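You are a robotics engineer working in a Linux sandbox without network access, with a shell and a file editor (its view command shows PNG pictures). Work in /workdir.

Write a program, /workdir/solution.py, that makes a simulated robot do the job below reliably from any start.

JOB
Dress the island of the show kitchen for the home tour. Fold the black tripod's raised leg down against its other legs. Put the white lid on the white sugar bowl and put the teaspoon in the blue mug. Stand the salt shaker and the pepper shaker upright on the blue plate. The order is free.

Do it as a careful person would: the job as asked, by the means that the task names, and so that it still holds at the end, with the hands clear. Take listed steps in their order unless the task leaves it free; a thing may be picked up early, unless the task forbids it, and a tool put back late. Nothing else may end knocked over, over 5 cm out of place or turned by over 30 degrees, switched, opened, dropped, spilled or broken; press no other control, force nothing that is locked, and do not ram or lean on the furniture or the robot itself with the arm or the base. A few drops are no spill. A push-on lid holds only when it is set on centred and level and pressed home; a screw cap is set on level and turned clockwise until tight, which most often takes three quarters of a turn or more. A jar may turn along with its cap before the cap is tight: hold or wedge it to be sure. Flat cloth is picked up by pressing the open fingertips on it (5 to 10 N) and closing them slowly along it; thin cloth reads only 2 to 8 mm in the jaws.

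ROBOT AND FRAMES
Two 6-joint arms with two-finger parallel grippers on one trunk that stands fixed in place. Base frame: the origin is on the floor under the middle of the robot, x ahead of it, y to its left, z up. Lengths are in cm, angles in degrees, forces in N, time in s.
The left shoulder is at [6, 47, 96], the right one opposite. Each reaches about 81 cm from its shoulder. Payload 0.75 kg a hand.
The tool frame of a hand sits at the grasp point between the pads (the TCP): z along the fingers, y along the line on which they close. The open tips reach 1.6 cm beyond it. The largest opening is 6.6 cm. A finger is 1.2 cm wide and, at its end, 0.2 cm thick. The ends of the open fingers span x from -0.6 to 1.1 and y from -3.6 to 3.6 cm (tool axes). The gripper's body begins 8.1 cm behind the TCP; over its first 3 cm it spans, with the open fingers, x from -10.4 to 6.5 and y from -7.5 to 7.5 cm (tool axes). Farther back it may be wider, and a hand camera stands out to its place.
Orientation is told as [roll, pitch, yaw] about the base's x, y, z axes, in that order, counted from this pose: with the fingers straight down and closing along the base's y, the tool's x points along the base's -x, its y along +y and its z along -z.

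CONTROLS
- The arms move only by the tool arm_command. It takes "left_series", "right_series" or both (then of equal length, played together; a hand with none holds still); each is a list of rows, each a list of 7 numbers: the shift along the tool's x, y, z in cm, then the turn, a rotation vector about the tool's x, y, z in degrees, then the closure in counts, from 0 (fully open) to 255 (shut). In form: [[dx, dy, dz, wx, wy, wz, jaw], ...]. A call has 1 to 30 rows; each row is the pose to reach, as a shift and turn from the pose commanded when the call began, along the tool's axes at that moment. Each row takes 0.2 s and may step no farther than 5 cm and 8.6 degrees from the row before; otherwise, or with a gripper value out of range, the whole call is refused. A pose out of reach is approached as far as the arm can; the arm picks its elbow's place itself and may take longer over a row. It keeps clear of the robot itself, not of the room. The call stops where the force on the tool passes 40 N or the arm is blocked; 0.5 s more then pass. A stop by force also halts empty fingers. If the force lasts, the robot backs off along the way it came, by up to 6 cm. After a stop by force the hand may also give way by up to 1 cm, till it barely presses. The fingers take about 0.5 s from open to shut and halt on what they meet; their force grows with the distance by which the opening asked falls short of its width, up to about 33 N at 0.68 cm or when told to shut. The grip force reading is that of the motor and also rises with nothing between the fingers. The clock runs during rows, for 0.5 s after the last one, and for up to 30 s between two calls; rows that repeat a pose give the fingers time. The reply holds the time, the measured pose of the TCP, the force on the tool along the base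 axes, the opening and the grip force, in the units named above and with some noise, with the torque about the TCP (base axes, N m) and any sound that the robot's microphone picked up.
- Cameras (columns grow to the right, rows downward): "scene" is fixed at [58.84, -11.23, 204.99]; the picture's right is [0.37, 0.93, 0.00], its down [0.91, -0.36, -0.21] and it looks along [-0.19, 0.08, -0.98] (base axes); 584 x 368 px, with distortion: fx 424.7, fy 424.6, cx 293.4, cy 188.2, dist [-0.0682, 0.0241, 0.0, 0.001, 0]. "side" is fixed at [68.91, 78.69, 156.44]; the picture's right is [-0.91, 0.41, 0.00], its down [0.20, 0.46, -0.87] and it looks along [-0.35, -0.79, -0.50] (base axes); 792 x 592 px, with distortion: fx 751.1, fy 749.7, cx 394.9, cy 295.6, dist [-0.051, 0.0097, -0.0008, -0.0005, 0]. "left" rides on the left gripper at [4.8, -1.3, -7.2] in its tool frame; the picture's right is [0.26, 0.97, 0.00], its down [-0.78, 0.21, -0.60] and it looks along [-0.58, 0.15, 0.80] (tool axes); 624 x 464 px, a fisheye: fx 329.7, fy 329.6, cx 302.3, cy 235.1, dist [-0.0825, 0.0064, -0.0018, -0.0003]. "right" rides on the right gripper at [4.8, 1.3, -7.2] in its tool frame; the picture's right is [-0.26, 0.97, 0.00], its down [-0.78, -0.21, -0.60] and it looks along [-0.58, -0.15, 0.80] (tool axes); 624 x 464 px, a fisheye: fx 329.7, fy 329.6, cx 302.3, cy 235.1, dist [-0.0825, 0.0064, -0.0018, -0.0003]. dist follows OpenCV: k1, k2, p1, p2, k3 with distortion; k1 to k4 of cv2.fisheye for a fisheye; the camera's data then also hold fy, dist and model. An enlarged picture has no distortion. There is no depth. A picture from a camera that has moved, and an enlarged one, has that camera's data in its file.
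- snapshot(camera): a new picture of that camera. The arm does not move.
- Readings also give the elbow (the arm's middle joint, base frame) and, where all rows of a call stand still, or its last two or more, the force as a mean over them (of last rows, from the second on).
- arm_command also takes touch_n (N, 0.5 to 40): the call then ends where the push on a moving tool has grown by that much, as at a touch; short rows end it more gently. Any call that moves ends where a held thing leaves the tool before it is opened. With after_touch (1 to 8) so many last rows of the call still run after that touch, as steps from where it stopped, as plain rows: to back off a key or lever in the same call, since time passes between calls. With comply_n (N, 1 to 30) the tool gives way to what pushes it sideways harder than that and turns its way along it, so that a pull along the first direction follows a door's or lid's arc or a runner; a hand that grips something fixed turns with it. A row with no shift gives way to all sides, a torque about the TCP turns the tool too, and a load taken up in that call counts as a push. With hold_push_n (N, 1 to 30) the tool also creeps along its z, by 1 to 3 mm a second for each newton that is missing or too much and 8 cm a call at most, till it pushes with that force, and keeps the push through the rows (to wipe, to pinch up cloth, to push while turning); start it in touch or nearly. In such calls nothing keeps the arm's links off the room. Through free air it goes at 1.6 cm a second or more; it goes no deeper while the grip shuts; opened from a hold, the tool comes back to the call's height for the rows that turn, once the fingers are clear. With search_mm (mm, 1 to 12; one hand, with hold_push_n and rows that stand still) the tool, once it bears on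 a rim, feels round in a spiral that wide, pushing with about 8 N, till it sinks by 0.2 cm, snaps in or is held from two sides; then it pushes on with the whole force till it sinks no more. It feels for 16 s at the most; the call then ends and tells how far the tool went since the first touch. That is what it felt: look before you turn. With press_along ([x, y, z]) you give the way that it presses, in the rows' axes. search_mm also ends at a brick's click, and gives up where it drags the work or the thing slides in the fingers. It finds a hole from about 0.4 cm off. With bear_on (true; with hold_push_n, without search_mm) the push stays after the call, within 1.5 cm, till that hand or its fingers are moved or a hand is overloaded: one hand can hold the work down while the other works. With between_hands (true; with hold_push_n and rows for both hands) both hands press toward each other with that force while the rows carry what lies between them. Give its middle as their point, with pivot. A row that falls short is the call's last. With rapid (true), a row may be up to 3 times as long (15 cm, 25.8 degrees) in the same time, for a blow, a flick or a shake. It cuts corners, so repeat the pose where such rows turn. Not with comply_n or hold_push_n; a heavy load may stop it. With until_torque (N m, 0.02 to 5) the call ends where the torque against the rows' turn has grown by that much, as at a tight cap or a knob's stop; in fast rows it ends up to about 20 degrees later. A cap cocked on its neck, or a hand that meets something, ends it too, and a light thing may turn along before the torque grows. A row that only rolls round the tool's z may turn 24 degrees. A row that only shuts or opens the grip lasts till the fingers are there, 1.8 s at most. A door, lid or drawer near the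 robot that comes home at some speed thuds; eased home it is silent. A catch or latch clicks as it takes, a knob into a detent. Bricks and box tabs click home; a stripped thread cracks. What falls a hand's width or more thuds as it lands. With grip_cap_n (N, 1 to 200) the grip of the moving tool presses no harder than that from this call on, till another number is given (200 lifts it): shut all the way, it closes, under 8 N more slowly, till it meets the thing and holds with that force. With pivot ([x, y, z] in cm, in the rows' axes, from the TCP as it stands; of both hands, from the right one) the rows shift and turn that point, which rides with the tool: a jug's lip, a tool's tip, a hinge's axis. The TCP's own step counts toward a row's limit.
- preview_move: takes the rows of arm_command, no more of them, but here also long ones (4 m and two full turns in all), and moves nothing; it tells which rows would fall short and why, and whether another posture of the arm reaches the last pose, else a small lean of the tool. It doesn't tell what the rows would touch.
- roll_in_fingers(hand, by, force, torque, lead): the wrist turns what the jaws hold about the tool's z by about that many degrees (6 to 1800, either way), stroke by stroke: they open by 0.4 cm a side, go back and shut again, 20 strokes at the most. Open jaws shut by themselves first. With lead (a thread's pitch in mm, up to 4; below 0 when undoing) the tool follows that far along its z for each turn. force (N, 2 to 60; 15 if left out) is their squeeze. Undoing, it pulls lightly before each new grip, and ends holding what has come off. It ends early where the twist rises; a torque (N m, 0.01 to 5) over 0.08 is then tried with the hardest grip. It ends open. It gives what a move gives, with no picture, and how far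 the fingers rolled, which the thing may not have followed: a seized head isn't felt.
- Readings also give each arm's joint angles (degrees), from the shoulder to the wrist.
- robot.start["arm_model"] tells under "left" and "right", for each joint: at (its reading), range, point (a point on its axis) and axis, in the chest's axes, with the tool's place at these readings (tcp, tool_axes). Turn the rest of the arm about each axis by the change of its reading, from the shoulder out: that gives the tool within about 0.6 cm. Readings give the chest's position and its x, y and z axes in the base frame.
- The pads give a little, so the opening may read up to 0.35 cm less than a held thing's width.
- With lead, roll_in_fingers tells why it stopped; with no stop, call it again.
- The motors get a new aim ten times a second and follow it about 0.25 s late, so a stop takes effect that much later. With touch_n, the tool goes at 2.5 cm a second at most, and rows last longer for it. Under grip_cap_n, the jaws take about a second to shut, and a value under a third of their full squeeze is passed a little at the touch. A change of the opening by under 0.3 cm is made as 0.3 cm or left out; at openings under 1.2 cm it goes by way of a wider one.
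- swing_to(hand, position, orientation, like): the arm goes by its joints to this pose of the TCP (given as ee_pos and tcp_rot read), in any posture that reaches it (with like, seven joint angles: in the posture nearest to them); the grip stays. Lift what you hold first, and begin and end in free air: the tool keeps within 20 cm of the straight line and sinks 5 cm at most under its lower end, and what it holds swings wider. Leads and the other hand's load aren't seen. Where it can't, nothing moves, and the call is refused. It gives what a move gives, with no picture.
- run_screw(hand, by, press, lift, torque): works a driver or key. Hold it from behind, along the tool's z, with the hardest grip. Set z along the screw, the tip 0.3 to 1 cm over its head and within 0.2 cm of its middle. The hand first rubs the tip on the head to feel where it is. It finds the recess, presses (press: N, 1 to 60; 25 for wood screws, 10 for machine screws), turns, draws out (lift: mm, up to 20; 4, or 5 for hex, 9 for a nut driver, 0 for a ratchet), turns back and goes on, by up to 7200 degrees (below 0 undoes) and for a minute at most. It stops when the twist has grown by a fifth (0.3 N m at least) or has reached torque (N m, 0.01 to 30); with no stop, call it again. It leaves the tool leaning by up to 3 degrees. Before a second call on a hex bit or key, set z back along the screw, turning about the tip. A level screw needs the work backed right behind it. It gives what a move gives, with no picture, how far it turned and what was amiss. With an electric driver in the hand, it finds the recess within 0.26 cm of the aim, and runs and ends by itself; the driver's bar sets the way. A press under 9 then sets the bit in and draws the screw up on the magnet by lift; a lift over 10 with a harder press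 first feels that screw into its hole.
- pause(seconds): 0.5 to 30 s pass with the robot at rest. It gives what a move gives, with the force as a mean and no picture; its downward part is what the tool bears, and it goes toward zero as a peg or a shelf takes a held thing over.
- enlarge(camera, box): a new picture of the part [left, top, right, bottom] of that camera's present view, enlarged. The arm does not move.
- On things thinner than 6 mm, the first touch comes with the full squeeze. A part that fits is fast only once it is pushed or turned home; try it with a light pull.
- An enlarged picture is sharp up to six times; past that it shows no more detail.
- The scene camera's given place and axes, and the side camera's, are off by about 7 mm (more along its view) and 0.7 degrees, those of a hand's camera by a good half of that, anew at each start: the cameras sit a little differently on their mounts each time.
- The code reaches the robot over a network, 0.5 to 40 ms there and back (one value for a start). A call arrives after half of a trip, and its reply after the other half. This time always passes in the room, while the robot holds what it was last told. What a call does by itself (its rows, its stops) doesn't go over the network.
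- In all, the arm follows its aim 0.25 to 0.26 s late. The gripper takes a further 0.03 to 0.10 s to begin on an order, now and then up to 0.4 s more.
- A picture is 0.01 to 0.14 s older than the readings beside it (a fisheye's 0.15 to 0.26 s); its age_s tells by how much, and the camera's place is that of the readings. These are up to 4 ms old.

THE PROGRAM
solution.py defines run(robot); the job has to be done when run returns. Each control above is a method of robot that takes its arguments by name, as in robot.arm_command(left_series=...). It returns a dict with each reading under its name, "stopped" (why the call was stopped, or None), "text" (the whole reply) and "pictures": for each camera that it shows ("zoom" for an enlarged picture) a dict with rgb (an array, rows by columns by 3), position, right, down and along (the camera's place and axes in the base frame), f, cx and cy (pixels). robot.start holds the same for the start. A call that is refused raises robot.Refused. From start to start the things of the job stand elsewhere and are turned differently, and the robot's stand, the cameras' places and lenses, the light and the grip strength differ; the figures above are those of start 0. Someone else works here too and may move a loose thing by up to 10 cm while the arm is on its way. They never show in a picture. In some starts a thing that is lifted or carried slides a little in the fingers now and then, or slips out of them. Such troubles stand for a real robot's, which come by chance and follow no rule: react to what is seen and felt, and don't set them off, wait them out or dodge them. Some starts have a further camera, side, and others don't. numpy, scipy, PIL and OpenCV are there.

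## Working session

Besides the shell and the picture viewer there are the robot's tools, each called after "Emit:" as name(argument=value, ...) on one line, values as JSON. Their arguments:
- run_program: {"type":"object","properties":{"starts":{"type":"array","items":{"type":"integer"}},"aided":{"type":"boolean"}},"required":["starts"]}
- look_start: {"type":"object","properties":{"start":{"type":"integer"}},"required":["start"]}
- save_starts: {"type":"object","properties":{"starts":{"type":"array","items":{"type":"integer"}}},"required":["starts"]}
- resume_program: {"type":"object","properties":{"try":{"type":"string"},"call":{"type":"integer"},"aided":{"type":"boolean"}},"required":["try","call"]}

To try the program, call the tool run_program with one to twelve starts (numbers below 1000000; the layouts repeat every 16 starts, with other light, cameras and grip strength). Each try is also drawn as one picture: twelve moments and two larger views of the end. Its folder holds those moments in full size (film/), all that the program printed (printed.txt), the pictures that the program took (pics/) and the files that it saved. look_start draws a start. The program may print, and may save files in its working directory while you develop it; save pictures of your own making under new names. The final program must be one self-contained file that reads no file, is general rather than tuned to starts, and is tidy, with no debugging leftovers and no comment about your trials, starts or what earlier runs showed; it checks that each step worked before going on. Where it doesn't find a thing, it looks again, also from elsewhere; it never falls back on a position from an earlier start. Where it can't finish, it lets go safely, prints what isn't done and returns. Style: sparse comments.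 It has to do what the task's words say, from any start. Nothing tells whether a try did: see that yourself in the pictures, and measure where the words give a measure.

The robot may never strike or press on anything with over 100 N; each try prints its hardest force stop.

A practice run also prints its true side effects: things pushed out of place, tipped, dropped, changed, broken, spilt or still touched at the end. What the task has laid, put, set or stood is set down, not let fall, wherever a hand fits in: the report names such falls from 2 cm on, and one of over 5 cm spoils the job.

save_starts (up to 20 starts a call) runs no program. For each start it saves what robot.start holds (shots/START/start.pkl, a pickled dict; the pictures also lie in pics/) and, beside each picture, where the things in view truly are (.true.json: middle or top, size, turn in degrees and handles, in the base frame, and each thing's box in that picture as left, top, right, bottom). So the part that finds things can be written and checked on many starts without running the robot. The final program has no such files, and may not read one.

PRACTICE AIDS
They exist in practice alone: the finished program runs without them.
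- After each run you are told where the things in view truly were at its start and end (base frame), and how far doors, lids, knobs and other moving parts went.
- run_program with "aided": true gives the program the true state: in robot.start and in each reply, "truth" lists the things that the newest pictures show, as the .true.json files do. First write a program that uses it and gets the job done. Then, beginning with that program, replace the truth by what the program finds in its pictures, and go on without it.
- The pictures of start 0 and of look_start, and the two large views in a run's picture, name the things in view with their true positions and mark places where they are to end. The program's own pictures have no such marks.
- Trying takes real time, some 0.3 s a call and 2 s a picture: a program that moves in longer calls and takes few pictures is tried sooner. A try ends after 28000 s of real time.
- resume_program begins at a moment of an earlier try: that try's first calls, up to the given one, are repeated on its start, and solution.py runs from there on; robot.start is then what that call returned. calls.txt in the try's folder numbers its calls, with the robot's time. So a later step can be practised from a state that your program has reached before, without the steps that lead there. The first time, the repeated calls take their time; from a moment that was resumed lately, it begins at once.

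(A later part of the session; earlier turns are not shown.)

```bash
cd /workdir/runs; grep -v "follow\|jaw\|SURVEY" 025_start82/log.txt | cut -c1-210 | awk '/PLAN lid/{f=1} /PLAN teaspoon/{f=0} f' | head -60; echo; grep -v "follow\|jaw\|SURVEY" 025_start83/log.txt | cut -c1-210 | awk '/PLAN lid/{f=1} /PLAN teaspoon/{f=0} f' | head -40
```

```text
 765/ 262 PLAN lid bowl ('right', np.float64(5.3), 60)
 794/ 305   confirm lid #7,8 [0.85 0.98] shift [ 0.04 -0.04] 0.0
 798/ 309   confirm lid #9 [0.83] shift [ 0.1  -0.02] 0.0
 803/ 311   confirm lid #10 [0.82] shift [-0.09  0.01] 0.0
 807/ 316 TROUBLE in command the right arm stopped: stopped in row 6 (right hand): the held thing left the tool; the commanded pose is now the measured one
 972/ 331 PLAN lid bowl ('right', np.float64(5.4), 60)
1006/ 375   confirm lid #12,13 [0.84 0.97] shift [ 0.08 -0.01] 0.0
1013/ 378   confirm lid #14 [0.83] shift [-0.   -0.01] 0.0
1021/ 382   confirm lid #15 [0.81] shift [-0.01  0.02] 0.0
1041/ 387   held lid #16,17 [0.01 0.66] -> [0.8  0.98] moved [-0.07  0.02 -0.37] turn 0.0 at [ 57.1  -12.2   92.92] axis [ 0.   -0.01  1.  ] gap 1.82
1042/ 387 DELIVER [ 71.91 -11.92  97.55] 4.3 16
1044/ 391 TROUBLE in command the right arm stopped: stopped in row 1 (right hand): the held thing left the tool; the commanded pose is now the measured one
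1180/ 406 PLAN lid bowl ('right', np.float64(5.4), 60)
1210/ 448   confirm lid #19,20 [0.82 0.97] shift [ 0.09 -0.02] 0.0
1219/ 453   confirm lid #21 [0.86] shift [0. 0.] 0.0
1228/ 457   confirm lid #22 [0.81] shift [-0.04  0.  ] 0.0
1253/ 462   held lid #23,24 [0.25 0.46] -> [0.78 0.98] moved [ 0.08 -0.3  -0.03] turn 0.0 at [ 57.2  -12.47  93.21] axis [ 0. -0.  1.] gap 1.82
1253/ 462 DELIVER [ 71.91 -11.92  97.55] 3.9 16
1298/ 490   held lid #25,26 [0.72 0.88] -> [0.84 0.91] moved [-0.06  0.03 -0.01] turn 0.0 at [ 71.79 -12.11  99.54] axis [-0.06 -0.03  1.  ] gap 1.82
1301/ 490   confirm bowl #27,28 [0.67 0.86] shift [-0.14 -0.03] 0.0
1325/ 500   held lid #29,30 [0.15 0.26] -> [0.65 0.74] moved [ 0.11  0.15 -0.68] turn 3.6 at [ 71.89 -11.77  98.01] axis [-0.   -0.01  1.  ] gap 1.82
1325/ 500   SET_DOWN False apart 0.58
1329/ 504 DELIVER [ 71.91 -11.92  97.3 ] 3.3 3
1349/ 506   held lid #31,32 [0.52 0.76] -> [0.78 0.9 ] moved [-0.13 -0.21  0.12] turn 0.0 at [ 71.83 -12.35  99.85] axis [-0.  0.  1.] gap 1.82
1352/ 506   confirm bowl #33,34 [0.7  0.91] shift [-0.13 -0.  ] 0.0
1377/ 515   held lid #35,36 [0.73 0.9 ] -> [0.8 0.9] moved [-0.01  0.02 -0.02] turn 0.0 at [ 71.69 -11.94  98.82] axis [-0.  0.  1.] gap 1.82
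1381/ 515   confirm bowl #37,38 [0.7  0.94] shift [-0.06 -0.01] 0.0
1404/ 529   held lid #39,40 [0.84 0.78] -> [0.87 0.77] moved [-0.03 -0.02 -0.  ] turn 0.0 at [ 71.88 -11.86  97.62] axis [-0.01  0.    1.  ] gap 1.82
1406/ 529   confirm bowl #41,42 [0.91 0.94] shift [-0.06 -0.02] 0.0
1406/ 529   SET_DOWN True apart 0.34

 742/ 246 PLAN lid bowl ('right', np.float64(1.0), 54)
 769/ 290   confirm lid #7,8 [0.85 0.98] shift [0.02 0.02] 0.0
 776/ 295   confirm lid #9 [0.83] shift [0.06 0.02] 0.0
 781/ 298   confirm lid #10 [0.83] shift [ 0.03 -0.01] 0.0
 810/ 303   held lid #11,12 [0.01 0.14] -> [0.52 0.69] moved [ 0.21  0.31 -0.57] turn 3.1 at [44.52 -8.46 92.69] axis [-0.04 -0.02  1.  ] gap 1.96
 811/ 303 DELIVER [58.26 -4.6  97.3 ] 0.0 17
 815/ 311 TROUBLE in command the right arm stopped: stopped in row 1 (right hand): the held thing left the tool; the commanded pose is now the measured one
1006/ 325 PLAN lid bowl ('right', np.float64(1.0), 54)
1037/ 369   confirm lid #14,15 [0.85 0.98] shift [-0.01 -0.01] 0.0
1045/ 374   confirm lid #16 [0.85] shift [ 0.05 -0.02] 0.0
1053/ 378   confirm lid #17 [0.85] shift [-0.01  0.02] 0.0
1073/ 383   held lid #18,19 [0.74 0.94] -> [0.79 0.96] moved [-0.04  0.04  0.  ] turn 0.0 at [44.32 -8.55 93.38] axis [-0.   -0.01  1.  ] gap 1.84
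1074/ 383 DELIVER [58.26 -4.6  97.3 ] 0.3 16
1096/ 395   held lid #20,21 [0.59 0.74] -> [0.62 0.81] moved [ 0.06 -0.02 -0.07] turn 0.0 at [58.23 -4.63 99.67] axis [-0. -0.  1.] gap 1.84
1098/ 395   confirm bowl #22,23 [0.86 0.93] shift [-0.01  0.02] 0.0
1114/ 400   held lid #24,25 [0.53 0.71] -> [0.71 0.67] moved [-0.08  0.02  0.06] turn 0.0 at [58.2  -4.51 98.51] axis [ 0. -0.  1.] gap 1.84
1117/ 400   confirm bowl #26,27 [0.87 0.79] shift [-0.07  0.  ] 0.0
1137/ 410   held lid #28,29 [0.63 0.61] -> [0.66 0.6 ] moved [-0.04  0.01  0.03] turn 0.0 at [58.28 -4.53 97.24] axis [0. 0. 1.] gap 1.84
1140/ 410   confirm bowl #30,31 [0.93 0.96] shift [0.03 0.03] 0.0
1140/ 410   SET_DOWN True apart 0.10
```

```bash
cd /workdir; cat dev/src/10_geometry.py dev/src/15_shapes.py
```

```text
"""Dress the island: fold the tripod's leg, lid on the bowl, spoon in the mug, shakers on the plate.

The overhead camera maps the counter and finds the things. Each hand camera is located on that
map by the counter's grain, which calibrates the arm. Lengths are in cm, angles in degrees.
"""
import collections
import contextlib
import copy
import functools
import itertools
import math
from dataclasses import dataclass, field, replace

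import cv2
import numpy as np
from scipy import fft, ndimage
from scipy.optimize import least_squares
from scipy.spatial.distance import cdist
from scipy.spatial.transform import Rotation
from scipy.stats import qmc

TOP = 91.5
UP = np.array([0.0, 0.0, 1.0])
FINGERS_DOWN = np.diag([-1.0, 1.0, -1.0])


class Trouble(Exception):
    """A step did not go as planned; the caller looks again and starts it anew."""


class Moved(Trouble):
    """A thing is not where it was last seen."""


# A picture that cannot be evaluated ends a step in the same way.
MISHAPS = (Trouble, ValueError, IndexError, cv2.error)


@contextlib.contextmanager
def reported():
    try:
        yield
    except MISHAPS as mishap:
        print(f"Going on although {mishap}")


# ---------------------------------------------------------------- geometry

def rot_x(angle):
    c, s = math.cos(math.radians(angle)), math.sin(math.radians(angle))
    return np.array([[1, 0, 0], [0, c, -s], [0, s, c]])


def rot_y(angle):
    c, s = math.cos(math.radians(angle)), math.sin(math.radians(angle))
    return np.array([[c, 0, s], [0, 1, 0], [-s, 0, c]])


def rot_z(angle):
    c, s = math.cos(math.radians(angle)), math.sin(math.radians(angle))
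    return np.array([[c, -s, 0], [s, c, 0], [0, 0, 1]])


def from_rotvec(vector):
    return cv2.Rodrigues(np.radians(np.asarray(vector, float)))[0]


def to_rotvec(matrix):
    return Rotation.from_matrix(matrix).as_rotvec(degrees=True)


def norm(vector):
    return np.linalg.norm(vector, axis=-1)


def unit(vector):
    return vector / (norm(vector)[..., None] + 1e-12)


def heading(vector):
    return math.degrees(math.atan2(vector[1], vector[0]))


def angle_between(a, b):
    return math.degrees(math.acos(np.clip(unit(a) @ unit(b), -1, 1)))


@dataclass
class Pose:
    p: np.ndarray
    R: np.ndarray = field(default_factory=lambda: np.eye(3))

    def __matmul__(self, other):
        return Pose(self.p + self.R @ other.p, self.R @ other.R)

    def inverse(self):
        return Pose(-self.R.T @ self.p, self.R.T)

    def apply(self, points):
        return np.asarray(points) @ self.R.T + self.p

    def shifted(self, by):
        return Pose(self.p + by, self.R)

    def nudged(self, by):
        """Shifted by by[:3] and turned about its own origin by the rotation vector by[3:]."""
        return Pose(self.p + by[:3], from_rotvec(by[3:]) @ self.R)

    def towards(self, other, share):
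        return self.nudged(share * np.r_[other.p - self.p, to_rotvec(other.R @ self.R.T)])


def hand_axes(azimuth, tilt, roll=0.0):
    """Tool axes with the fingers leaning by tilt from straight down toward azimuth."""
    return rot_z(azimuth) @ rot_y(-tilt) @ FINGERS_DOWN @ rot_z(roll)


def meet_plane(origin, rays, height):
    return origin + rays * ((height - origin[2]) / np.minimum(rays[..., 2:], -0.02))


def robust_fit(residual, start, scales, prior=None, rounds=3, anchor=None):
    """Gauss-Newton with Cauchy weights on the rows of residual(x); prior holds x near the anchor."""
    x = np.array(start, float)
    anchor = x.copy() if anchor is None else anchor
    stiffness = np.diag(1 / np.square(np.full(len(x), 100.0) if prior is None else prior))
    for scale in np.repeat(scales, rounds):
        r = residual(x)
        jacobian = np.stack([(residual(x + step) - r) / 1e-3 for step in 1e-3 * np.eye(len(x))], -1)
        weight = 1 / np.sqrt(scale ** 2 + np.square(r).sum(1))
        a = (jacobian * weight[:, None, None]).reshape(-1, len(x))
        b = (r * weight[:, None]).ravel()
        x = x - np.linalg.solve(a.T @ a + stiffness, a.T @ b + stiffness @ (x - anchor))
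    return x


# ---------------------------------------------------------------- pictures

class View:
    """A picture with its lens and pose."""

    def __init__(self, picture):
        u, _, v = np.linalg.svd(np.array([picture[k] for k in ("right", "down", "along")], float).T)
        self.pose = Pose(np.array(picture["position"], float), u @ v)
        self.focal = np.array([picture["f"], picture.get("fy", picture["f"])], float)
        self.centre = np.array([picture["cx"], picture["cy"]], float)
        self.fisheye = picture.get("model") == "fisheye"
        self.dist = np.array(picture.get("dist", np.zeros(5)), float)
        self.rgb = picture["rgb"]

    def placed(self, pose):
        other = copy.copy(self)
        other.pose = pose
        return other

    def ideal(self, focal, centre):
        """The same camera with a lens that does not distort."""
        other = copy.copy(self)
        other.focal, other.centre, other.dist, other.fisheye = np.full(2, focal), centre, np.zeros(5), False
        return other

    def project(self, points):
        x, y, z = np.moveaxis((np.asarray(points) - self.pose.p) @ self.pose.R, -1, 0)
        k = self.dist
        if self.fisheye:
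            r = np.hypot(x, y) + 1e-9
            t = np.minimum(np.arctan2(r, z), 1.7)
            gain = t * np.polyval([k[3], k[2], k[1], k[0], 1], t * t) / r
            u, v = x * gain, y * gain
        else:
            x, y = x / np.maximum(z, 0.1), y / np.maximum(z, 0.1)
            r2 = np.minimum(x * x + y * y, 2.0)
            gain = np.polyval([k[4], k[1], k[0], 1], r2)
            u = x * gain + 2 * k[2] * x * y + k[3] * (r2 + 2 * x * x)
            v = y * gain + 2 * k[3] * x * y + k[2] * (r2 + 2 * y * y)
        return np.stack([u, v], -1) * self.focal + self.centre

    def shows(self, pixels, margin=2):
        height, width = self.rgb.shape[:2]
        inside = ((pixels >= margin) & (pixels < [width - 1 - margin, height - 1 - margin])).all(-1)
        if self.fisheye:
            inside &= norm(pixels - [width / 2, height / 2]) < 0.48 * width - margin
        return inside

    def sample(self, points):
        """The colours at a grid of points in the room, and where they are in the picture."""
        pixels = self.project(points).astype(np.float32)
        colours = cv2.remap(self.rgb, pixels[..., 0], pixels[..., 1], cv2.INTER_LINEAR)
        return colours, self.shows(pixels) & colours.any(-1)


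class Grid:
    """A level raster over the counter: rows run along x, columns along y."""

    def __init__(self, step, low=(16.0, -76.0), high=(96.0, 80.0)):
        self.step, self.low = step, np.array(low, float)
        self.shape = tuple(np.round((np.array(high) - low) / step).astype(int))

    def points(self, height):
        return self.at(np.moveaxis(np.indices(self.shape), 0, -1), height)

    def at(self, cells, height):
        flat = self.low + np.asarray(cells) * self.step
        return np.concatenate([flat, np.full(flat.shape[:-1] + (1,), height)], -1)

    def cells(self, points):
        return np.round((np.asarray(points)[..., :2] - self.low) / self.step).astype(int)


def blur(image, sigma):
    return cv2.GaussianBlur(image.astype(np.float32), (0, 0), sigma)


def overhead_mosaic(robot):
    """One sharp picture of the counter, joined from enlargements of the overhead camera."""
    whole = View(robot.snapshot(camera="scene")["pictures"]["scene"])
    height, width = whole.rgb.shape[:2]
    focal = (whole.pose.p[2] - TOP) / 0.095
    zoom = focal / whole.focal[0]
    mosaic = whole.ideal(focal, 1.08 * zoom * whole.centre)
    size = (int(1.08 * zoom * width), int(1.08 * zoom * height))
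    rays = (np.moveaxis(np.indices(size[::-1])[::-1], 0, -1) - mosaic.centre) / focal
    rays = np.dstack([rays, np.ones(size[::-1])]) @ whole.pose.R.T
    coarse, seen = whole.sample(whole.pose.p + 100 * rays)
    total, weights = 1e-3 * coarse * seen[..., None], np.full(size[::-1], 1e-3)

    counter = whole.project(Grid(4.0, (26, -62), (88, 66)).points(TOP)).reshape(-1, 2)
    span = np.array([width, height]) / zoom
    starts = [np.linspace(0, full - part, math.ceil(zoom * 1.06)) for full, part in zip((width, height), span)]
    for corner in map(np.array, itertools.product(*starts)):
        if ((counter > corner) & (counter < corner + span)).all(1).sum() < 3:
            continue
        box = [float(v) for v in (*corner, *(corner + span))]
        tile = View(robot.enlarge(camera="scene", box=box)["pictures"]["zoom"])
        scale = focal / tile.focal[0]
        warp = np.c_[scale * np.eye(2), mosaic.centre - scale * tile.centre]
        feather = ndimage.distance_transform_cdt(np.pad(np.ones(tile.rgb.shape[:2], bool)[2:-2, 2:-2], 2))
        weight = cv2.warpAffine(np.minimum(feather, 12).astype(np.float32), warp, size)
        colours = cv2.warpAffine(tile.rgb, warp, size, flags=cv2.INTER_CUBIC)
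        both = (weight > 1) & seen & (colours.max(-1) < 240) & (coarse.max(-1) < 240)
        if both.sum() > 500:
            gain = coarse[both].mean(0) / colours[both].mean(0)
            total += colours * gain * weight[..., None]
            weights += weight
    mosaic.rgb = np.clip(total / weights[..., None] + 0.5, 0, 255).astype(np.uint8)
    return mosaic


class GrainMap:
    """The counter's grain as seen from above; a hand camera is located by matching it."""

    def __init__(self, mosaic):
        self.levels = {step: self.grain(mosaic, Grid(step))[0] for step in (0.2, 0.1)}

    @staticmethod
    def grain(view, grid):
        colours, seen = view.sample(grid.points(TOP))
        light = np.log(colours.mean(-1) + 12) * seen
        fine, broad = (blur(light, s) / (blur(seen, s) + 1e-6) for s in (1.2, 8))
        return (fine - broad) * seen, seen

    def matches(self, view, step, search, half=14):
        """Rays of the camera (its own axes) and the points of the counter that they show."""
        reference, whole = self.levels[step], Grid(step)
        radius = min(40.0, 3.6 * (view.pose.p[2] - TOP))
        border = half + search
        low = np.maximum(whole.cells(view.pose.p - radius), search)
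        high = np.minimum(whole.cells(view.pose.p + radius), np.array(whole.shape) - search)
        if (high - low < 4 * half).any():
            return np.zeros((0, 3)), np.zeros((0, 3))
        image, seen = self.grain(view, Grid(step, whole.low + low * step, whole.low + high * step))
        complete = ndimage.minimum_filter(seen, 2 * half + 1, mode="constant")
        stride = int(np.clip(radius / step / 18, 7, 20))
        sources, targets = [], []
        for i, j in np.argwhere(complete[::stride, ::stride]) * stride:
            cell = low + (i, j)
            patch = image[i - half:i + half + 1, j - half:j + half + 1]
            if norm(whole.at(cell, TOP)[:2] - view.pose.p[:2]) > radius or patch.std() < 0.015:
                continue
            area = reference[cell[0] - border:cell[0] + border + 1, cell[1] - border:cell[1] + border + 1]
            score = cv2.matchTemplate(area, patch, cv2.TM_CCOEFF_NORMED)
            _, best, _, (b, a) = cv2.minMaxLoc(score)
            if best > 0.55 and 0 < min(a, b) and max(a, b) < 2 * search:
                peak = [peak_offset(*score[a - 1:a + 2, b]) + a, peak_offset(*score[a, b - 1:b + 2]) + b]
                sources.append(cell)
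                targets.append(cell + peak - search)
        sources, targets = (whole.at(np.reshape(c, (-1, 2)), TOP) for c in (sources, targets))
        return unit((sources - view.pose.p) @ view.pose.R), targets

    def locate(self, view, rough):
        """The matches that agree on one pose of the camera, or None."""
        stages = [(0.2, 32, (3, 1.5, 0.7, 0.3)), (0.2, 8, (0.7, 0.3))] if rough else []
        for step, search, scales in stages + [(0.1, 8, (0.4, 0.15)), (0.1, 3, (0.1, 0.06))]:
            rays, points = self.matches(view, step, search)
            if len(rays) < 15:
                return None

            def misses(change):
                pose = view.pose.nudged(change)
                return (meet_plane(pose.p, rays @ pose.R.T, TOP) - points)[:, :2]

            change = robust_fit(misses, np.zeros(6), scales, prior=[2, 2, 2, 5, 5, 5])
            agree = norm(misses(change)) < 0.12
            view = view.placed(view.pose.nudged(change))
        if agree.sum() < (70 if rough else 25) or agree.mean() < 0.65:
            return None
        keep = np.flatnonzero(agree)
        keep = keep[np.linspace(0, len(keep) - 1, min(len(keep), 60)).astype(int)]
        return rays[keep], points[keep]


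def peak_offset(before, peak, after):
    return 0.5 * (before - after) / np.minimum(before - 2 * peak + after, -1e-9)


# ---------------------------------------------------------------- shapes and their outlines

def lathe(*profile, axes=np.eye(3)):
    """Convex slices of a round body, from (radius, height) pairs."""
    turn = np.radians(np.arange(0, 360, 7.5))
    rings = [np.c_[r * np.cos(turn), r * np.sin(turn), np.full(len(turn), z)] @ axes.T for r, z in profile]
    return [np.r_[a, b] for a, b in zip(rings, rings[1:])]


def bar(*stations):
    """Convex pieces of a bar along x, from (x, z, half width, half thickness) at each station."""
    section = np.array([(y * a, z * b) for a, b in ((1, 0.6), (0.8, 1)) for y in (-1, 1) for z in (-1, 1)])
    rings = [np.c_[np.full(8, x), section * (width, depth) + (0, z)] for x, z, width, depth in stations]
    return [np.r_[a, b] for a, b in zip(rings, rings[1:])]


def strokes(radius, height, slant):
    """Short strokes round a circle, at a slant to its radius."""
    return np.array([[rot_z(a) @ [radius, 0, height], rot_z(a + slant)[:, 0]] for a in range(0, 360, 10)])


def lines_across(places, half_width, height, count=8):
    """Strokes along y at these places along x."""
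    return np.array([[(x, y, height), (0, 1, 0)] for x in places for y in np.linspace(-half_width, half_width, count)])


@dataclass
class Shape:
    """Layers of convex parts, front to back, and the tone of each layer.

    Marks and sheen are strokes (point, direction) within the outline, of which only marks are
    sharp edges. Unseen parts only stand in the way.
    """
    layers: list
    tones: tuple = ()
    round: bool = True
    marks: np.ndarray = ()
    sheen: np.ndarray = ()
    unseen: list = field(default_factory=list)

    @property
    def parts(self):
        return [part for layer in self.layers for part in layer]

    @property
    def points(self):
        return np.concatenate(self.parts + self.unseen)


LID_SEAT, KNOB_HEIGHT = 5.8, 3.1
LID = Shape([lathe((3.85, 0.7), (3.92, 0.85), (3.82, 1.02), (2.4, 1.52), (0.68, 1.88), (0.52, 2.1), (0.52, 2.55),
                   (0.93, 2.9), (0.97, 3.15), (0.87, 3.5), (0.7, 3.6))], ("white",),
            unseen=lathe((3.28, 0), (3.32, 0.7)))
BOWL = Shape([lathe((3.5, 6.45), (3.5, 6.46)),
              lathe((2.8, 0), (2.85, 0.5), (3.6, 1.1), (4.2, 2.0), (4.45, 3.0), (4.38, 3.9), (4.08, 4.9),
                    (3.82, 5.7), (3.92, 5.95), (3.92, 6.4), (3.8, 6.5))], ("shade", "white"))
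COVERED_BOWL = Shape([[part + LID_SEAT * UP for part in LID.layers[0]], BOWL.layers[1]], ("white",))

MUG_FLOOR, MUG_RIM, MUG_MOUTH = 0.7, 9.5, 3.5
MUG_HANDLE = bar((3.9, 7.8, 0.6, 0.5), (5.8, 7.9, 0.6, 0.5), (7.3, 6.3, 0.6, 1.3))
MUG = Shape([lathe((MUG_MOUTH, 9.45), (MUG_MOUTH, 9.46)),
             lathe((3.4, 0), (3.8, 0.5), *[(3.88, z) for z in np.linspace(2, MUG_RIM, 5)])], ("grey", "blue"),
            unseen=MUG_HANDLE)
FILLED_MUG = replace(MUG, unseen=MUG_HANDLE + lathe((6.5, MUG_RIM), (6.5, 14)))

PLATE_FLOOR, PLATE_FLAT = 0.6, 5.85
PLATE = Shape([lathe((5.8, 0), (9.95, 1.8), (9.95, 2.0))], ("blue",))
HOLLOW_PLATE = Shape([lathe((9.95, 0), (9.95, PLATE_FLOOR))],
                     unseen=[lathe((1, 0), (1, top))[0] + rot_z(turn) @ [radius, 0, 0]
                             for turn in range(0, 360, 12) for radius, top in ((7.2, 1.3), (9, 2))])

SHAKER_RADIUS, CAP_HEIGHT = 2.1, 8.1
SHAKER = Shape([lathe((1.67, 6.84), (1.67, 7.84), (1.5, 8.1), (0.9, 8.66), (0.3, 8.82)),
                lathe((1.68, 3.35), (1.63, 5.2)), lathe((1.79, 0.45), (1.68, 3.35))],
               unseen=lathe((SHAKER_RADIUS, 0), (2.0, 3), (1.85, 5.8)))
# From above, a cap mirrors the room in radial sectors round a plain middle.
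CAP = Shape([lathe((1.52, CAP_HEIGHT), (1.52, CAP_HEIGHT + 0.01))], ("chrome",),
            sheen=np.r_[strokes(0.8, 8.55, 90), strokes(1.15, 8.35, 0), strokes(1.3, 8.2, 0)])
# A toppled shaker's frame lies on the counter under its middle, x toward the cap, of which only the core shines.
ON_ITS_SIDE = Pose(np.array([-4.4, 0, SHAKER_RADIUS]), rot_y(92.6))
TOPPLED = Shape([[ON_ITS_SIDE.apply(part) for part in layer]
                 for layer in [lathe((1.4, 6.9), (1.4, 7.9), (0.9, 8.3)), *SHAKER.layers[1:]]],
                ("chrome",), round=False, unseen=list(map(ON_ITS_SIDE.apply, SHAKER.layers[0] + SHAKER.unseen)))
FLANKS = np.array([[(x, y, 2.0), (1, 0, 0)] for x in np.linspace(-3.8, 0.7, 20) for y in (-1.72, 1.72)])
TOPPLED_FROM_ABOVE = replace(TOPPLED, sheen=np.r_[FLANKS, lines_across((-3.95, 0.8), 1.5, 3.0, 14)])

SPOON_HANDLE = [(x, z, width, 0.08) for x, z, width in (
    (-6.9, 0.22, 0.27), (-6.6, 0.17, 0.44), (-5.6, 0.1, 0.45), (-4, 0.32, 0.41), (-2, 0.7, 0.32), (0, 1.08, 0.24),
    (1.7, 1.3, 0.2), (2.8, 1.12, 0.26))]
SPOON_BOWL = np.concatenate(lathe((1, 0.97), (0.85, 0.5), (0.45, 0.1), (0.1, 0))) * (2.2, 1.43, 1) + (4.85, 0, 0)
SPOON = Shape([bar(*SPOON_HANDLE) + [SPOON_BOWL]], ("steel",), round=False)

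# The tripod's frame lies on the counter under its hub, x toward the head.
TRIPOD_AXIS = Pose(2.9 * UP, rot_y(-2.7))
LEG_LENGTH, LEG_BACK, LEG_ROLL = 18.2, 0.36, 9.8
LEG = Shape([bar(*[(-x, 0, 1.0, LEG_BACK) for x in np.linspace(0.5, LEG_LENGTH, 12)])], round=False)
UPPER_LEG = replace(LEG, marks=lines_across((-15.95, -3.75, -3.25), 0.4, LEG_BACK, 16))


def leg_pose(opening, roll=0.0):
    """A leg's frame on the tripod: at its hinge, y along the hinge, the leg along -x, z out of its back."""
    return TRIPOD_AXIS @ Pose(np.zeros(3), rot_x(LEG_ROLL + roll)) @ Pose(1.43 * UP, rot_y(opening))


TRIPOD_BODY = lathe((1.5, -0.2), (1.85, 0.3), (1.85, 3.0), (1.35, 3.6), *[(1.35, x) for x in np.linspace(6, 18.6, 6)],
                    (1.15, 18.9), (1.15, 20.6), (0.6, 21.3), (0.6, 22), axes=rot_y(90))
TRIPOD_HEAD = bar((22, 0, 1.5, 1.3), (25, 0, 1.5, 1.3)) + bar((25.3, 0.8, 2.2, 4.9), (28.3, 0.8, 2.2, 4.9))
TRIPOD_PANELS = lines_across((3.95, 6.65, 8.8, 16.8), 0.7, 1.4, 16)
TRIPOD = Shape([[TRIPOD_AXIS.apply(part) for part in TRIPOD_BODY + TRIPOD_HEAD]
                + [leg_pose(*leg).apply(part) for leg in ((7.7, -120), (2.2, 120)) for part in LEG.parts]],
               ("dark",), round=False, marks=np.stack([TRIPOD_AXIS.apply(TRIPOD_PANELS[:, 0]), TRIPOD_PANELS[:, 1]], 1),
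               unseen=[part + (23.4, 3, 0) for part in lathe((1.6, 3), (1.6, 5.5))])


def draw_parts(view, parts, pose, mask):
    """Fill the parts into the mask; returns the corners of each one's outline, as points and pixels."""
    pixels = view.project(pose.apply(np.concatenate(parts))).astype(np.float32)
    hulls = []
    for part, flat in zip(parts, np.split(pixels, np.cumsum([len(part) for part in parts]))):
        corners = cv2.convexHull(flat, returnPoints=False)[:, 0]
        cv2.fillConvexPoly(mask, np.round(8 * flat[corners]).astype(np.int32), 1, shift=3)
        hulls.append((part[corners], flat[corners]))
    return hulls


def disc(radius):
    return cv2.getStructuringElement(cv2.MORPH_ELLIPSE, (2 * radius + 1, 2 * radius + 1))


def pick(image, pixels):
    """The image's values at the nearest pixels."""
    columns, rows = np.moveaxis(np.round(pixels).astype(int), -1, 0)
    return image[np.clip(rows, 0, image.shape[0] - 1), np.clip(columns, 0, image.shape[1] - 1)]


class Edges:
    """A view's edges, against which shapes are fitted; hidden masks what stands in front."""

    def __init__(self, view, hidden=None):
        self.view = view
        self.hidden = np.zeros(view.rgb.shape[:2], np.uint8) if hidden is None else hidden
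        light = blur(np.log(view.rgb + np.float32(25)), 0.8)
        across, down = (cv2.Sobel(light, cv2.CV_32F, k, 1 - k, scale=1 / 8) for k in (1, 0))
        self.slopes = np.dstack([across, down])
        slope = across + 1j * down
        self.directions = np.square(slope).sum(-1) / (np.square(np.abs(slope)).sum(-1) + 0.03 ** 2)

    def without(self, parts, pose, margin=5):
        """The same edges with these parts in front of them."""
        other, mask = copy.copy(self), np.zeros_like(self.hidden)
        draw_parts(self.view, parts, pose, mask)
        other.hidden = self.hidden | cv2.dilate(mask, disc(margin))
        return other

    def outline(self, shape, pose):
        """Points on the shape's outline, in its own frame, with their normals in the picture."""
        mask, found = np.zeros_like(self.hidden), [np.zeros((0, 5))]
        for layer in shape.layers:
            for points, pixels in draw_parts(self.view, layer, pose, mask):
                spans = np.roll(pixels, -1, 0) - pixels
                ends = np.cumsum(norm(spans))
                marks = np.arange(0.5, ends[-1], 2.0)
                side = np.searchsorted(ends, marks)
                share = (1 - (ends[side] - marks) / norm(spans[side]))[:, None]
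                normals = unit(spans[side][:, ::-1] * [1, -1])
                free = pick(mask, pixels[side] + share * spans[side] + 2 * normals) == 0
                found.append(np.c_[points[side] + share * (np.roll(points, -1, 0) - points)[side], normals][free])
        points, directions = np.reshape([*shape.marks, *shape.sheen], (-1, 2, 3)).swapaxes(0, 1)
        spans = self.view.project(pose.apply(points + 0.01 * directions)) - self.view.project(pose.apply(points))
        found = np.concatenate(found + [np.c_[points, unit(spans[:, ::-1] * [1, -1])]])
        return found[:, :3], found[:, 3:]

    def visible(self, pixels):
        return self.view.shows(pixels, 4) & (pick(self.hidden, pixels) == 0)

    def shown(self, shape, pose):
        """How many points of the outline are in sight."""
        return self.visible(self.view.project(pose.apply(self.outline(shape, pose)[0]))).sum()

    def agreement(self, shape, poses, smear=0):
        """How well the edges run along the shape at each of some nearby poses: near 1 if they do, near 0 by chance."""
        points, normals = (part[::1 + smear] for part in self.outline(shape, poses[0]))
        directions = ndimage.gaussian_filter(self.directions, smear) if smear else self.directions
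        pixels = self.view.project([pose.apply(points) for pose in poses])
        along, seen = (pick(directions, pixels) * np.square(normals @ [1, -1j])).real, self.visible(pixels)
        return (along * seen).sum(-1) / np.maximum(seen.sum(-1), 80 / (1 + smear))

    def nearest_edges(self, shape, pose, reach):
        """Points of the outline, their normals, and the edges found within reach of them."""
        points, normals = self.outline(replace(shape, sheen=()), pose)
        pixels = self.view.project(pose.apply(points))
        offsets = np.arange(-1.5 * reach, 1.5 * reach + 0.1, 0.5)
        probes = (pixels[:, None] + offsets[:, None] * normals[:, None]).astype(np.float32)
        slopes = cv2.remap(self.slopes, probes[..., 0], probes[..., 1], cv2.INTER_LINEAR)
        strength = norm(np.einsum("nskc,nk->nsc", slopes.reshape(len(pixels), -1, 2, 3), normals))
        peaks = (strength[:, 1:-1] >= strength[:, :-2]) & (strength[:, 1:-1] > strength[:, 2:])
        merit = np.sqrt(strength[:, 1:-1]) * peaks * np.exp(-0.5 * np.square(offsets[1:-1] / reach))
        rows, best = np.arange(len(pixels)), merit.argmax(1) + 1
        exact = offsets[best] + 0.5 * peak_offset(*(strength[rows, best + k] for k in (-1, 0, 1)))
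        edges = pixels + np.clip(exact, -2 * reach, 2 * reach)[:, None] * normals
        clear = (merit.max(1) > 0.1) & self.visible(pixels)
        return points[clear], normals[clear], edges[clear]


def fit_score(sights, shape, pose):
    return float(np.mean([edges.agreement(shape, [pose])[0] for edges in sights]))


def refine(sights, shape, placing, start, spread):
    """The parameters near start that put the outline of placing(parameters) on the pictures' edges."""
    x = np.array(start, float)
    for reach in (3, 2, 1.5):
        found = [(edges.view, *edges.nearest_edges(shape, placing(x), reach)) for edges in sights]

        def misses(guess):
            pose = placing(guess)
            return np.concatenate([((view.project(pose.apply(points)) - edges) * normals).sum(1, keepdims=True)
                                   for view, points, normals, edges in found])

        x = robust_fit(misses, x, (reach / 2,), prior=np.asarray(spread) / 4, anchor=np.zeros(len(x)))
    return x


def ranked_guesses(sights, shape, placing, centre, spread, tries, smear=0):
    samples = 2 * qmc.Halton(len(spread), scramble=False).random(tries) - 1
    guesses = np.r_[[centre], centre + samples * spread]
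    poses = [placing(x) for x in guesses]
    return guesses[np.argsort(-sum(edges.agreement(shape, poses, smear) for edges in sights))]


def search(sights, shape, placing, spread, tries=400):
    """The best fit, and its score, of a shape whose pose is placing(parameters), these within spread of zero."""
    starts = [np.zeros(len(spread))]
    for size in (1.0, 0.35):
        starts += list(ranked_guesses(sights, shape, placing, starts[-1], size * np.array(spread), tries)[1::-1])
    fits = [refine(sights, shape, placing, x, spread) for x in starts] + starts[-1:]
    return max(((x, fit_score(sights, shape, placing(x))) for x in fits), key=lambda fit: fit[1])


def wide_search(sights, shape, placing, spread, peaks=4):
    """Like search, for a spread of many pixels: the best peaks in smeared edges are searched closely."""
    spread, fits = np.array(spread, float), []
    guesses = ranked_guesses(sights, shape, placing, np.zeros(len(spread)), spread, 2500, smear=4)
    for _ in range(peaks):
        centre = guesses[0]
        x, score = search(sights, shape, lambda x: placing(centre + x), 0.2 * spread, tries=200)
        fits.append((centre + x, score))
        guesses = guesses[np.abs((guesses - centre) / spread).max(1) > 0.25]
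    return max(fits, key=lambda fit: fit[1])


def on_counter(pose):
    """A placing that shifts a pose along the counter and, given a third parameter, turns it."""
    return lambda x: Pose(pose.p + [x[0], x[1], 0], rot_z(sum(x[2:])) @ pose.R)
```

```bash
cd /workdir; cat dev/src/20_arm.py dev/src/30_route.py
```

```text
# ---------------------------------------------------------------- arms

UPPER_ARM, FOREARM, HAND_LENGTH, UPPER_ARM_LEAN = 30.585, 30.0, 20.0, 11.22
WRIST_TO_TOOL = np.array([[0.0, 0, 1], [0, 1, 0], [-1, 0, 0]])
JOINT_LOW = np.array([-150, -70, 28, -150, 12, -168])
JOINT_HIGH = np.array([150, 66, 165, 150, 122, 168])
FULL_GAP = 6.6

# A joint rests short of its aim by SAG per N m of weight, give or take its friction.
SAG = np.array([0, 0.192, 0.1, 0, 0.3, 0])
FRICTION = np.array([0.18, 0.3, 0.2, 0.12, 0.15, 0.15])
FRICTION_PER_LOAD = np.array([0, 0.094, 0.043, 0, 0.15, 0])
# With the elbow straighter than this, opposed friction in shoulder and elbow reads as a collision.
STRETCHED = 54.0

# Calibration of an arm: joint offsets, bending per N m, camera mount, place of the shoulder.
CALIBRATION_PRIOR = np.r_[[1.5, 1, 1, 3, 3, 3], [0.08, 0.1, 0.3], [0.45] * 3, [0.25] * 3, [0.05] * 3]


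class Arm:
    """One arm. Joints are waist, shoulder, elbow, forearm roll, wrist pitch and tool roll."""

    def __init__(self, robot, side):
        self.robot, self.side = robot, side
        self.outward = 1 if side == "left" else -1
        self.signs = np.array([-self.outward, 1, 1, -self.outward, 1, -self.outward])
        start = robot.start
        self.shoulder = np.add(start["arm_model"][side]["point"][1], start["chest position"])
        self.calibration = np.zeros(len(CALIBRATION_PRIOR))
        self.sightings = []
        self.learned = {1: np.zeros(6), 0: np.zeros(6), -1: np.zeros(6)}
        self.senses = np.zeros(6, int)
        self.jaw, self.load = 0, None
        self.take_readings(start)
        self.aim, self.aim_known = self.chain(self.read)[0], False
        self.mount = self.aim.inverse() @ View(start["pictures"][side]).pose

    def chain(self, q):
        """Nominal tool pose, and a point on each joint's axis with its direction."""
        waist = rot_z(q[0])
        elbow = self.shoulder + waist @ rot_y(q[1] + UPPER_ARM_LEAN)[:, 2] * UPPER_ARM
        forearm = waist @ rot_y(q[1] + q[2] - 90)
        wrist = elbow + forearm[:, 0] * FOREARM
        rolled = forearm @ rot_x(q[3])
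        tool = rolled @ rot_y(q[4]) @ rot_x(q[5]) @ WRIST_TO_TOOL
        points = np.array([self.shoulder, self.shoulder, elbow, wrist, wrist, wrist])
        axes = np.array([UP, waist[:, 1], waist[:, 1], forearm[:, 0], rolled[:, 1], tool[:, 2]])
        return Pose(wrist + tool[:, 2] * HAND_LENGTH, tool), points, axes

    def solve(self, pose):
        """Nominal joints for a tool pose, elbow up; None if it is too far."""
        wrist = pose.p - pose.R[:, 2] * HAND_LENGTH - self.shoulder
        far = norm(wrist)
        if not 12 < far < UPPER_ARM + FOREARM - 0.02:
            return None
        lift = math.acos((UPPER_ARM ** 2 + far ** 2 - FOREARM ** 2) / (2 * UPPER_ARM * far))
        bend = math.acos((far ** 2 - UPPER_ARM ** 2 - FOREARM ** 2) / (2 * UPPER_ARM * FOREARM))
        shoulder = math.degrees(math.acos(wrist[2] / far) - lift) - UPPER_ARM_LEAN
        elbow = math.degrees(bend) + UPPER_ARM_LEAN
        m = (rot_z(heading(wrist)) @ rot_y(shoulder + elbow - 90)).T @ pose.R @ WRIST_TO_TOOL.T
        pitch = math.degrees(math.acos(np.clip(m[0, 0], -1, 1)))
        return np.array([heading(wrist), shoulder, elbow, heading([-m[2, 0], m[1, 0]]), pitch,
                         heading([m[0, 2], m[0, 1]])])

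    def weights(self, q):
        """Torque of the arm's own weight about each joint, in N m."""
        tool, points, axes = self.chain(q)
        middles = np.array([(points[1] + points[2]) / 2, (points[2] + points[3]) / 2, points[3] + 8 * tool.R[:, 2]])
        carried = np.array([[1, 1, 1]] * 2 + [[0, 1, 1]] + [[0, 0, 1]] * 3) * [0.8, 0.8, 0.9]
        levers = carried @ middles - carried.sum(1)[:, None] * points
        return 0.0981 * (axes[:, 1] * levers[:, 0] - axes[:, 0] * levers[:, 1])

    def joint_errors(self, q, calibration):
        return calibration[:6] + np.insert(calibration[6:9], [0, 2, 3], 0) * self.weights(q)

    def true_pose(self, read, calibration=None):
        calibration = self.calibration if calibration is None else calibration
        return self.chain(read + self.joint_errors(read, calibration))[0].shifted(calibration[15:])

    def camera_pose(self, read, calibration):
        return self.true_pose(read, calibration) @ self.mount.nudged(calibration[9:15])

    def joints_for(self, pose):
        """The readings at which the tool truly has this pose; None if it cannot get there."""
        q = self.solve(pose.shifted(-self.calibration[15:]))
        if q is None:
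            return None
        q = q - self.joint_errors(q, self.calibration)
        return q if ((q > JOINT_LOW) & (q < JOINT_HIGH)).all() else None

    @property
    def pose(self):
        return self.true_pose(self.read)

    def take_readings(self, reply):
        q = np.delete(reply[self.side + "_joint angles"], 2) * self.signs
        turn = Rotation.from_euler("xyz", reply[self.side + "_tcp_rot"], degrees=True).as_matrix() @ FINGERS_DOWN
        tool, points, axes = self.chain(q)
        jacobian = np.r_[np.radians(np.cross(axes, tool.p - points).T) / 0.015, axes.T / 0.1, np.eye(6) / 0.08]
        error = np.r_[(reply[self.side + "_ee_pos"] - tool.p) / 0.015, to_rotvec(turn @ tool.R.T) / 0.1, np.zeros(6)]
        self.read = q + np.linalg.lstsq(jacobian, error, rcond=None)[0]
        self.gap = reply[self.side + "_finger_gap"]

    def aim_for(self, q, senses):
        """The aim that brings the joints to rest at q when they get there turning in these senses."""
        load = self.weights(q)
        learned = np.array([self.learned[s][j] for j, s in enumerate(senses)])
        return q - SAG * load + senses * (FRICTION + FRICTION_PER_LOAD * np.abs(load)) + learned

    def swing(self, q):
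        """A free-air move to an absolute pose, after which the commanded pose is known."""
        senses = np.sign(q - self.read).astype(int)
        aim = self.aim_for(q, senses)
        tool = self.chain(aim)[0]
        angles = Rotation.from_matrix(tool.R @ FINGERS_DOWN).as_euler("xyz", degrees=True)
        self.command(self.robot.swing_to, hand=self.side, position=tool.p.tolist(), orientation=angles.tolist(),
                     like=np.insert(aim * self.signs, 2, 0).tolist())
        self.aim, self.aim_known, self.senses = tool, True, senses

    def command(self, control, **arguments):
        try:
            reply = control(**arguments)
        except self.robot.Refused as refusal:
            raise Trouble(f"the {self.side} arm refused: {refusal}") from refusal
        self.take_readings(reply)
        if reply["stopped"]:
            self.senses = np.zeros(6, int)
            self.aim, self.aim_known = self.chain(self.read - 0.6 * SAG * self.weights(self.read))[0], False
            if "left the tool" in reply["stopped"]:
                self.load = None
            raise Trouble(f"the {self.side} arm stopped: {reply['stopped']}")

    def send(self, aims):
        """Command a list of (tool pose, jaw) pairs, cut into rows and calls that the robot takes."""
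        rows, last = [], self.aim
        for pose, jaw in aims:
            count = math.ceil(max(norm(pose.p - last.p) / 4.5, norm(to_rotvec(pose.R @ last.R.T)) / 8, 1e-9))
            rows += [(last.towards(pose, (k + 1) / count), jaw) for k in range(count)]
            last = pose
        for part in np.array_split(np.arange(len(rows)), math.ceil(len(rows) / 30)):
            back = self.aim.inverse()
            steps = [(back @ rows[k][0], rows[k][1]) for k in part]
            series = [[*step.p.tolist(), *to_rotvec(step.R).tolist(), int(jaw)] for step, jaw in steps]
            self.jaw = rows[part[-1]][1]
            self.command(self.robot.arm_command, **{self.side + "_series": series})
            self.aim = rows[part[-1]][0]

    def follow(self, path, learn=True):
        """Drive the readings through a list of joint vectors, one a row, allowing for friction."""
        aims, last, senses = [], self.read, self.senses
        for q in path:
            turning = np.abs(q - last) > 0.02
            senses = np.where(turning, np.sign(q - last), senses).astype(int)
            if min(q[2], last[2]) < STRETCHED and senses[1] * senses[2] < 0:
                stairs, senses = self.stairs(last, q, senses)
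                aims += stairs
            else:
                aims.append(self.aim_for(q, senses))
            last = q
        self.send([(self.chain(aim)[0], self.jaw) for aim in aims + aims[-1:] * 2])
        self.senses = senses
        if learn and not self.aim_known:
            self.aim = self.chain(self.aim_for(self.read, senses))[0]
        elif learn:
            for j, sense in enumerate(senses):
                lesson = 0.7 * np.clip(last[j] - self.read[j], -0.5, 0.5) * abs(sense)
                self.learned[sense][j] = np.clip(self.learned[sense][j] + lesson, -0.8, 0.8)

    def hurry(self, path):
        """Follow a path through free air, twice as fast in its middle."""
        self.follow([q for k, q in enumerate(path) if k % 2 or not 3 <= k < len(path) - 6])

    def stairs(self, start, end, senses):
        """Turn shoulder and elbow by turns, the one that lifts the hand first, the other relaxed."""
        first, second = (1, 2) if senses[1] < 0 else (2, 1)
        count = math.ceil(max(min(abs(end - start)[1:3]), 0.01) / 0.6)
        aims = []
        for k in range(count):
            before, after = (start + (end - start) * share / count for share in (k, k + 1))
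            halfway = after.copy()
            halfway[second] = before[second]
            for q, resting in ((halfway, second), (after, first)):
                state = np.where(np.arange(6) == resting, 0, senses)
                aims += [self.aim_for(q, state)] * 2
        return aims, state

    def line(self, goal, step=1.0):
        """Joint vectors along the straight line to a pose, slowing toward its end."""
        here = self.pose
        length = max(norm(goal.p - here.p) / step, norm(to_rotvec(goal.R @ here.R.T)) / (4 * step))
        count = math.ceil(length + 1.5) if length > 0.3 else 1
        shares = 1 - np.linspace(1, 0, count + 1)[1:] ** 1.5
        path = [self.joints_for(here.towards(goal, share)) for share in shares]
        if any(q is None for q in path) or np.abs(np.diff([self.read] + path, axis=0)).max() > 40:
            raise Trouble(f"the {self.side} arm cannot move straight there")
        return path

    def move(self, goal, step=1.0, within=None, learn=True):
        """Move straight to a pose; with within, correct until the tool is that near or something holds it up."""
        self.follow(self.line(goal, step), learn)
        for _ in range(3 if within else 0):
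            before = self.pose.p
            if norm(goal.p - before) < within:
                break
            self.follow(self.line(goal), learn)
            if abs(self.pose.p[2] - before[2]) < 0.02 and 0 < before[2] - goal.p[2] < 0.3:
                goal = goal.shifted((before[2] - goal.p[2]) * UP)

    def open_to(self, gap, rows=1):
        jaws = np.linspace(self.jaw, 255 * (1 - gap / FULL_GAP), rows + 1)[1:]
        self.send([(self.aim, round(jaw)) for jaw in jaws])

    def picture(self):
        """A picture of the hand camera, and the readings that go with it."""
        view = View(self.robot.snapshot(camera=self.side)["pictures"][self.side])
        return view, self.solve(view.pose @ self.mount.inverse())

    def sight_errors(self, calibration, move_points=None):
        """By how much the matched rays miss their points on the counter, in standard deviations."""
        errors = []
        for read, rays, points in self.sightings:
            camera = self.camera_pose(read, calibration)
            towards = ((move_points(points) if move_points else points) - camera.p) @ camera.R
            spread = np.hypot(0.0015, 0.04 / norm(towards))
            miss = (unit(towards) - rays) / spread[:, None]
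            errors.append((miss / (1 + np.square(miss).mean() / 4) ** 0.25).ravel())
        return np.concatenate(errors + [calibration / CALIBRATION_PRIOR])

    def refit(self):
        self.calibration = least_squares(self.sight_errors, self.calibration, x_scale=CALIBRATION_PRIOR, max_nfev=8).x

    def sight(self, grain, view, read, rough=False):
        """Keep what a picture shows of the counter's grain, if anything."""
        found = grain.locate(view.placed(self.camera_pose(read, self.calibration)), rough)
        if found:
            self.sightings.append((read, *found))
        return found is not None

    def look(self, grain):
        """A new picture at the camera's true pose; it also refines the calibration."""
        view, read = self.picture()
        if self.sight(grain, view, read):
            self.refit()
        return view.placed(self.camera_pose(read, self.calibration))


def calibrate_overhead(arms, given, mapped):
    """Fit the overhead camera's pose, near the given one, together with both arms.

    The arms' sightings refer to a map that was made with the camera at mapped.
    """
    prior = np.array([0.5, 0.5, 1.0, 0.5, 0.5, 0.5])

    def mover(change):
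        pose = given.nudged(change)
        return lambda points: meet_plane(pose.p, (points - mapped.p) @ mapped.R @ pose.R.T, TOP)

    def errors(x):
        parts = [arm.sight_errors(c, mover(x[:6])) for arm, c in zip(arms, np.split(x[6:], len(arms)))]
        return np.concatenate(parts + [x[:6] / prior])

    start = np.concatenate([mapped.p - given.p, to_rotvec(mapped.R @ given.R.T)] + [arm.calibration for arm in arms])
    x = least_squares(errors, start, x_scale=np.r_[prior, np.tile(CALIBRATION_PRIOR, len(arms))], max_nfev=15).x
    for arm, calibration in zip(arms, np.split(x[6:], len(arms))):
        arm.calibration = calibration
        arm.sightings = [(read, rays, mover(x[:6])(points)) for read, rays, points in arm.sightings]
    return given.nudged(x[:6])


def calibrate(arms, mosaic, pictures):
    """Match each arm's pictures roughly, then all anew from the joint fit; returns the overhead camera's pose."""
    pose = mosaic.pose
    for rough in (True, False):
        grain = GrainMap(mosaic.placed(pose))
        for arm, its_pictures in zip(arms, pictures):
            arm.sightings = []
            for view, read in its_pictures:
                if arm.sight(grain, view, read, rough) and rough:
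                    arm.refit()
        pose = calibrate_overhead(arms, mosaic.pose, pose)
    return pose


# ---------------------------------------------------------------- keeping clear

# Cross-sections of a finger: tool z, lowest and highest x, inner and outer y beyond half the gap.
FINGER = np.array([[1.6, -0.25, 0.85, 0.0, 0.25], [0.0, -0.9, 1.25, 0.1, 0.8], [-2.0, -1.6, 1.7, 0.25, 1.75],
                   [-4.0, -2.35, 2.6, 0.4, 2.5], [-5.5, -2.75, 2.75, 0.5, 2.65], [-7.0, -2.1, 2.1, 0.5, 2.65]])


def box_points(*ranges, spacing=1.5):
    axes = [np.linspace(low, high, math.ceil((high - low) / spacing) + 1) for low, high in ranges]
    points = np.array(list(itertools.product(*axes)))
    return points[(points[..., None] == np.array(ranges)).any((1, 2))]


HAND_PARTS = [box_points((-2.2, 2.2), (-7.5, 7.5), (-10.5, -8.1), spacing=2.2),
              box_points((-3.4, 3.4), (-2.6, 2.6), (-22, -10), spacing=2.6),
              box_points((-11, -5), (-2.5, 2.5), (-14, -9), spacing=2.5),
              box_points((4.2, 6.4), (-2.3, 2.3), (-8.8, -7.0), spacing=2.3)]


def finger_parts(gap):
    depths = np.r_[1.6, 0.8, np.arange(0, -7.1, -1)]
    sections = list(zip(depths, *(np.interp(-depths, -FINGER[:, 0], FINGER[:, k]) for k in range(1, 5))))
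    parts = []
    for side in (-1, 1):
        rings = [[[x, side * (gap / 2 + y), z] for x in (x0, x1) for y in (y0, y1)] for z, x0, x1, y0, y1 in sections]
        parts += [np.array(a + b) for a, b in zip(rings, rings[1:])]
    return parts


@functools.lru_cache
def hand_points(gap):
    return np.unique(np.concatenate(HAND_PARTS + finger_parts(gap)), axis=0)


class Obstacles:
    """Upright posts (x, y, radius, top) on a level floor."""

    def __init__(self, posts=(), floor=TOP):
        self.posts, self.floor = np.reshape(posts, (-1, 4)), floor

    def __add__(self, other):
        return Obstacles(np.r_[self.posts, other.posts], max(self.floor, other.floor))

    @classmethod
    def around(cls, shape, pose):
        parts = [pose.apply(part) for layer in shape.layers for part in layer] + list(map(pose.apply, shape.unseen))
        middles = [(part.min(0) + part.max(0))[:2] / 2 for part in parts]
        return cls([[*c, norm(part[:, :2] - c).max(), part[:, 2].max()] for c, part in zip(middles, parts)])

    def taller(self, by):
        return Obstacles(self.posts + [0, 0, 0, by], self.floor)

    def drop(self, points):
        """How far the points can sink before one of them meets something."""
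        beside, above = self.gaps(points)
        return above[beside < 0].min(initial=points[:, 2].min() - self.floor)

    def gaps(self, points):
        """How far each point is beside, and above, each post."""
        return cdist(points[:, :2], self.posts[:, :2]) - self.posts[:, 2], points[:, 2:] - self.posts[:, 3]

    def clearance(self, points, floor=True):
        beside, above = self.gaps(points)
        apart = np.hypot(np.maximum(beside, 0), np.maximum(above, 0)) + np.minimum(np.maximum(beside, above), 0)
        return apart.min(initial=points[:, 2].min() - self.floor if floor else np.inf)

    def rise_needed(self, points, margin):
        beside, above = self.gaps(points)
        return (margin - above)[beside < margin].max(initial=max(self.floor + margin - points[:, 2].min(), 0))


def swept_points(arm, q, outline):
    """The outline that rides with the tool, and the underside of the forearm."""
    _, joints, axes = arm.chain(q)
    forearm = np.linspace(joints[2], joints[3], 9)[:, None] + 2.5 * np.outer((-1, 0, 1), axes[2]) - 3.5 * UP
    return np.r_[arm.true_pose(q).apply(outline), forearm.reshape(-1, 3)]


def joint_path(arm, start, end):
    count = math.ceil(max(np.abs(end - start).max() / 6, norm(arm.true_pose(end).p - arm.true_pose(start).p) / 2, 1))
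    return list(np.linspace(start, end, count + 1)[1:])


def straight_path(arm, start, end):
    a, b = arm.true_pose(start), arm.true_pose(end)
    count = math.ceil(max(norm(b.p - a.p) / 1.5, norm(to_rotvec(b.R @ a.R.T)) / 4, 1))
    path = [arm.joints_for(a.towards(b, (k + 1) / count)) for k in range(count - 1)] + [end]
    smooth = all(q is not None for q in path) and np.abs(np.diff([start] + path, axis=0)).max() < 25
    return path if smooth else None


def raised(arm, q, rise):
    """Joints that hold the tool this much higher, drawn in or tipped up where needed."""
    if rise < 0.05:
        return q
    pose = arm.true_pose(q)
    out = unit((pose.p - arm.shoulder) * [1, 1, 0])
    for tip, back in itertools.product((0, 5, 10, 20, 35, -10), (0, 1, 2, 4, 7)):
        higher = arm.joints_for(pose.nudged(np.r_[UP * rise - back * out, tip * np.cross(out, UP)]))
        if higher is not None and higher[2] > min(q[2], STRETCHED) - 8 and np.abs(higher - q).max() < 90:
            return higher
    return None


def route(arm, start, end, obstacles, outline, margin=1.8, level=False):
    """A way between two joint vectors that rises only as far as it must; with level, in a straight line."""
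    way = (straight_path if level else joint_path)(arm, start, end)
    if way is None:
        return None
    way = [start] + way
    clouds = [swept_points(arm, q, outline) for q in way]
    ends = [min(margin, obstacles.clearance(clouds[k])) for k in (0, -1)]
    travel = np.r_[0, np.cumsum(norm(np.diff(clouds, axis=0)).max(1))]
    margins = np.minimum(margin, np.minimum(ends[0] + 0.4 * travel, ends[1] + 0.4 * (travel[-1] - travel)))
    for extra in (-0.1, 0.8, 2.0):
        rises = np.array([obstacles.rise_needed(cloud, m + extra) for cloud, m in zip(clouds, margins)])
        rises = (ndimage.maximum_filter1d(rises, 3) - 0.8 * np.abs(travel - travel[:, None])).max(1)
        stops = [start] + [raised(arm, q, rise) for q, rise in zip(way, rises)] + [end]
        if any(q is None for q in stops):
            return None
        path = [q for a, b in zip(stops, stops[1:]) for q in straight_path(arm, a, b) or joint_path(arm, a, b)]
        if min(obstacles.clearance(swept_points(arm, q, outline)) for q in path) > min(*ends, 0.7 * margin) - 0.2:
            return path
    return None
```

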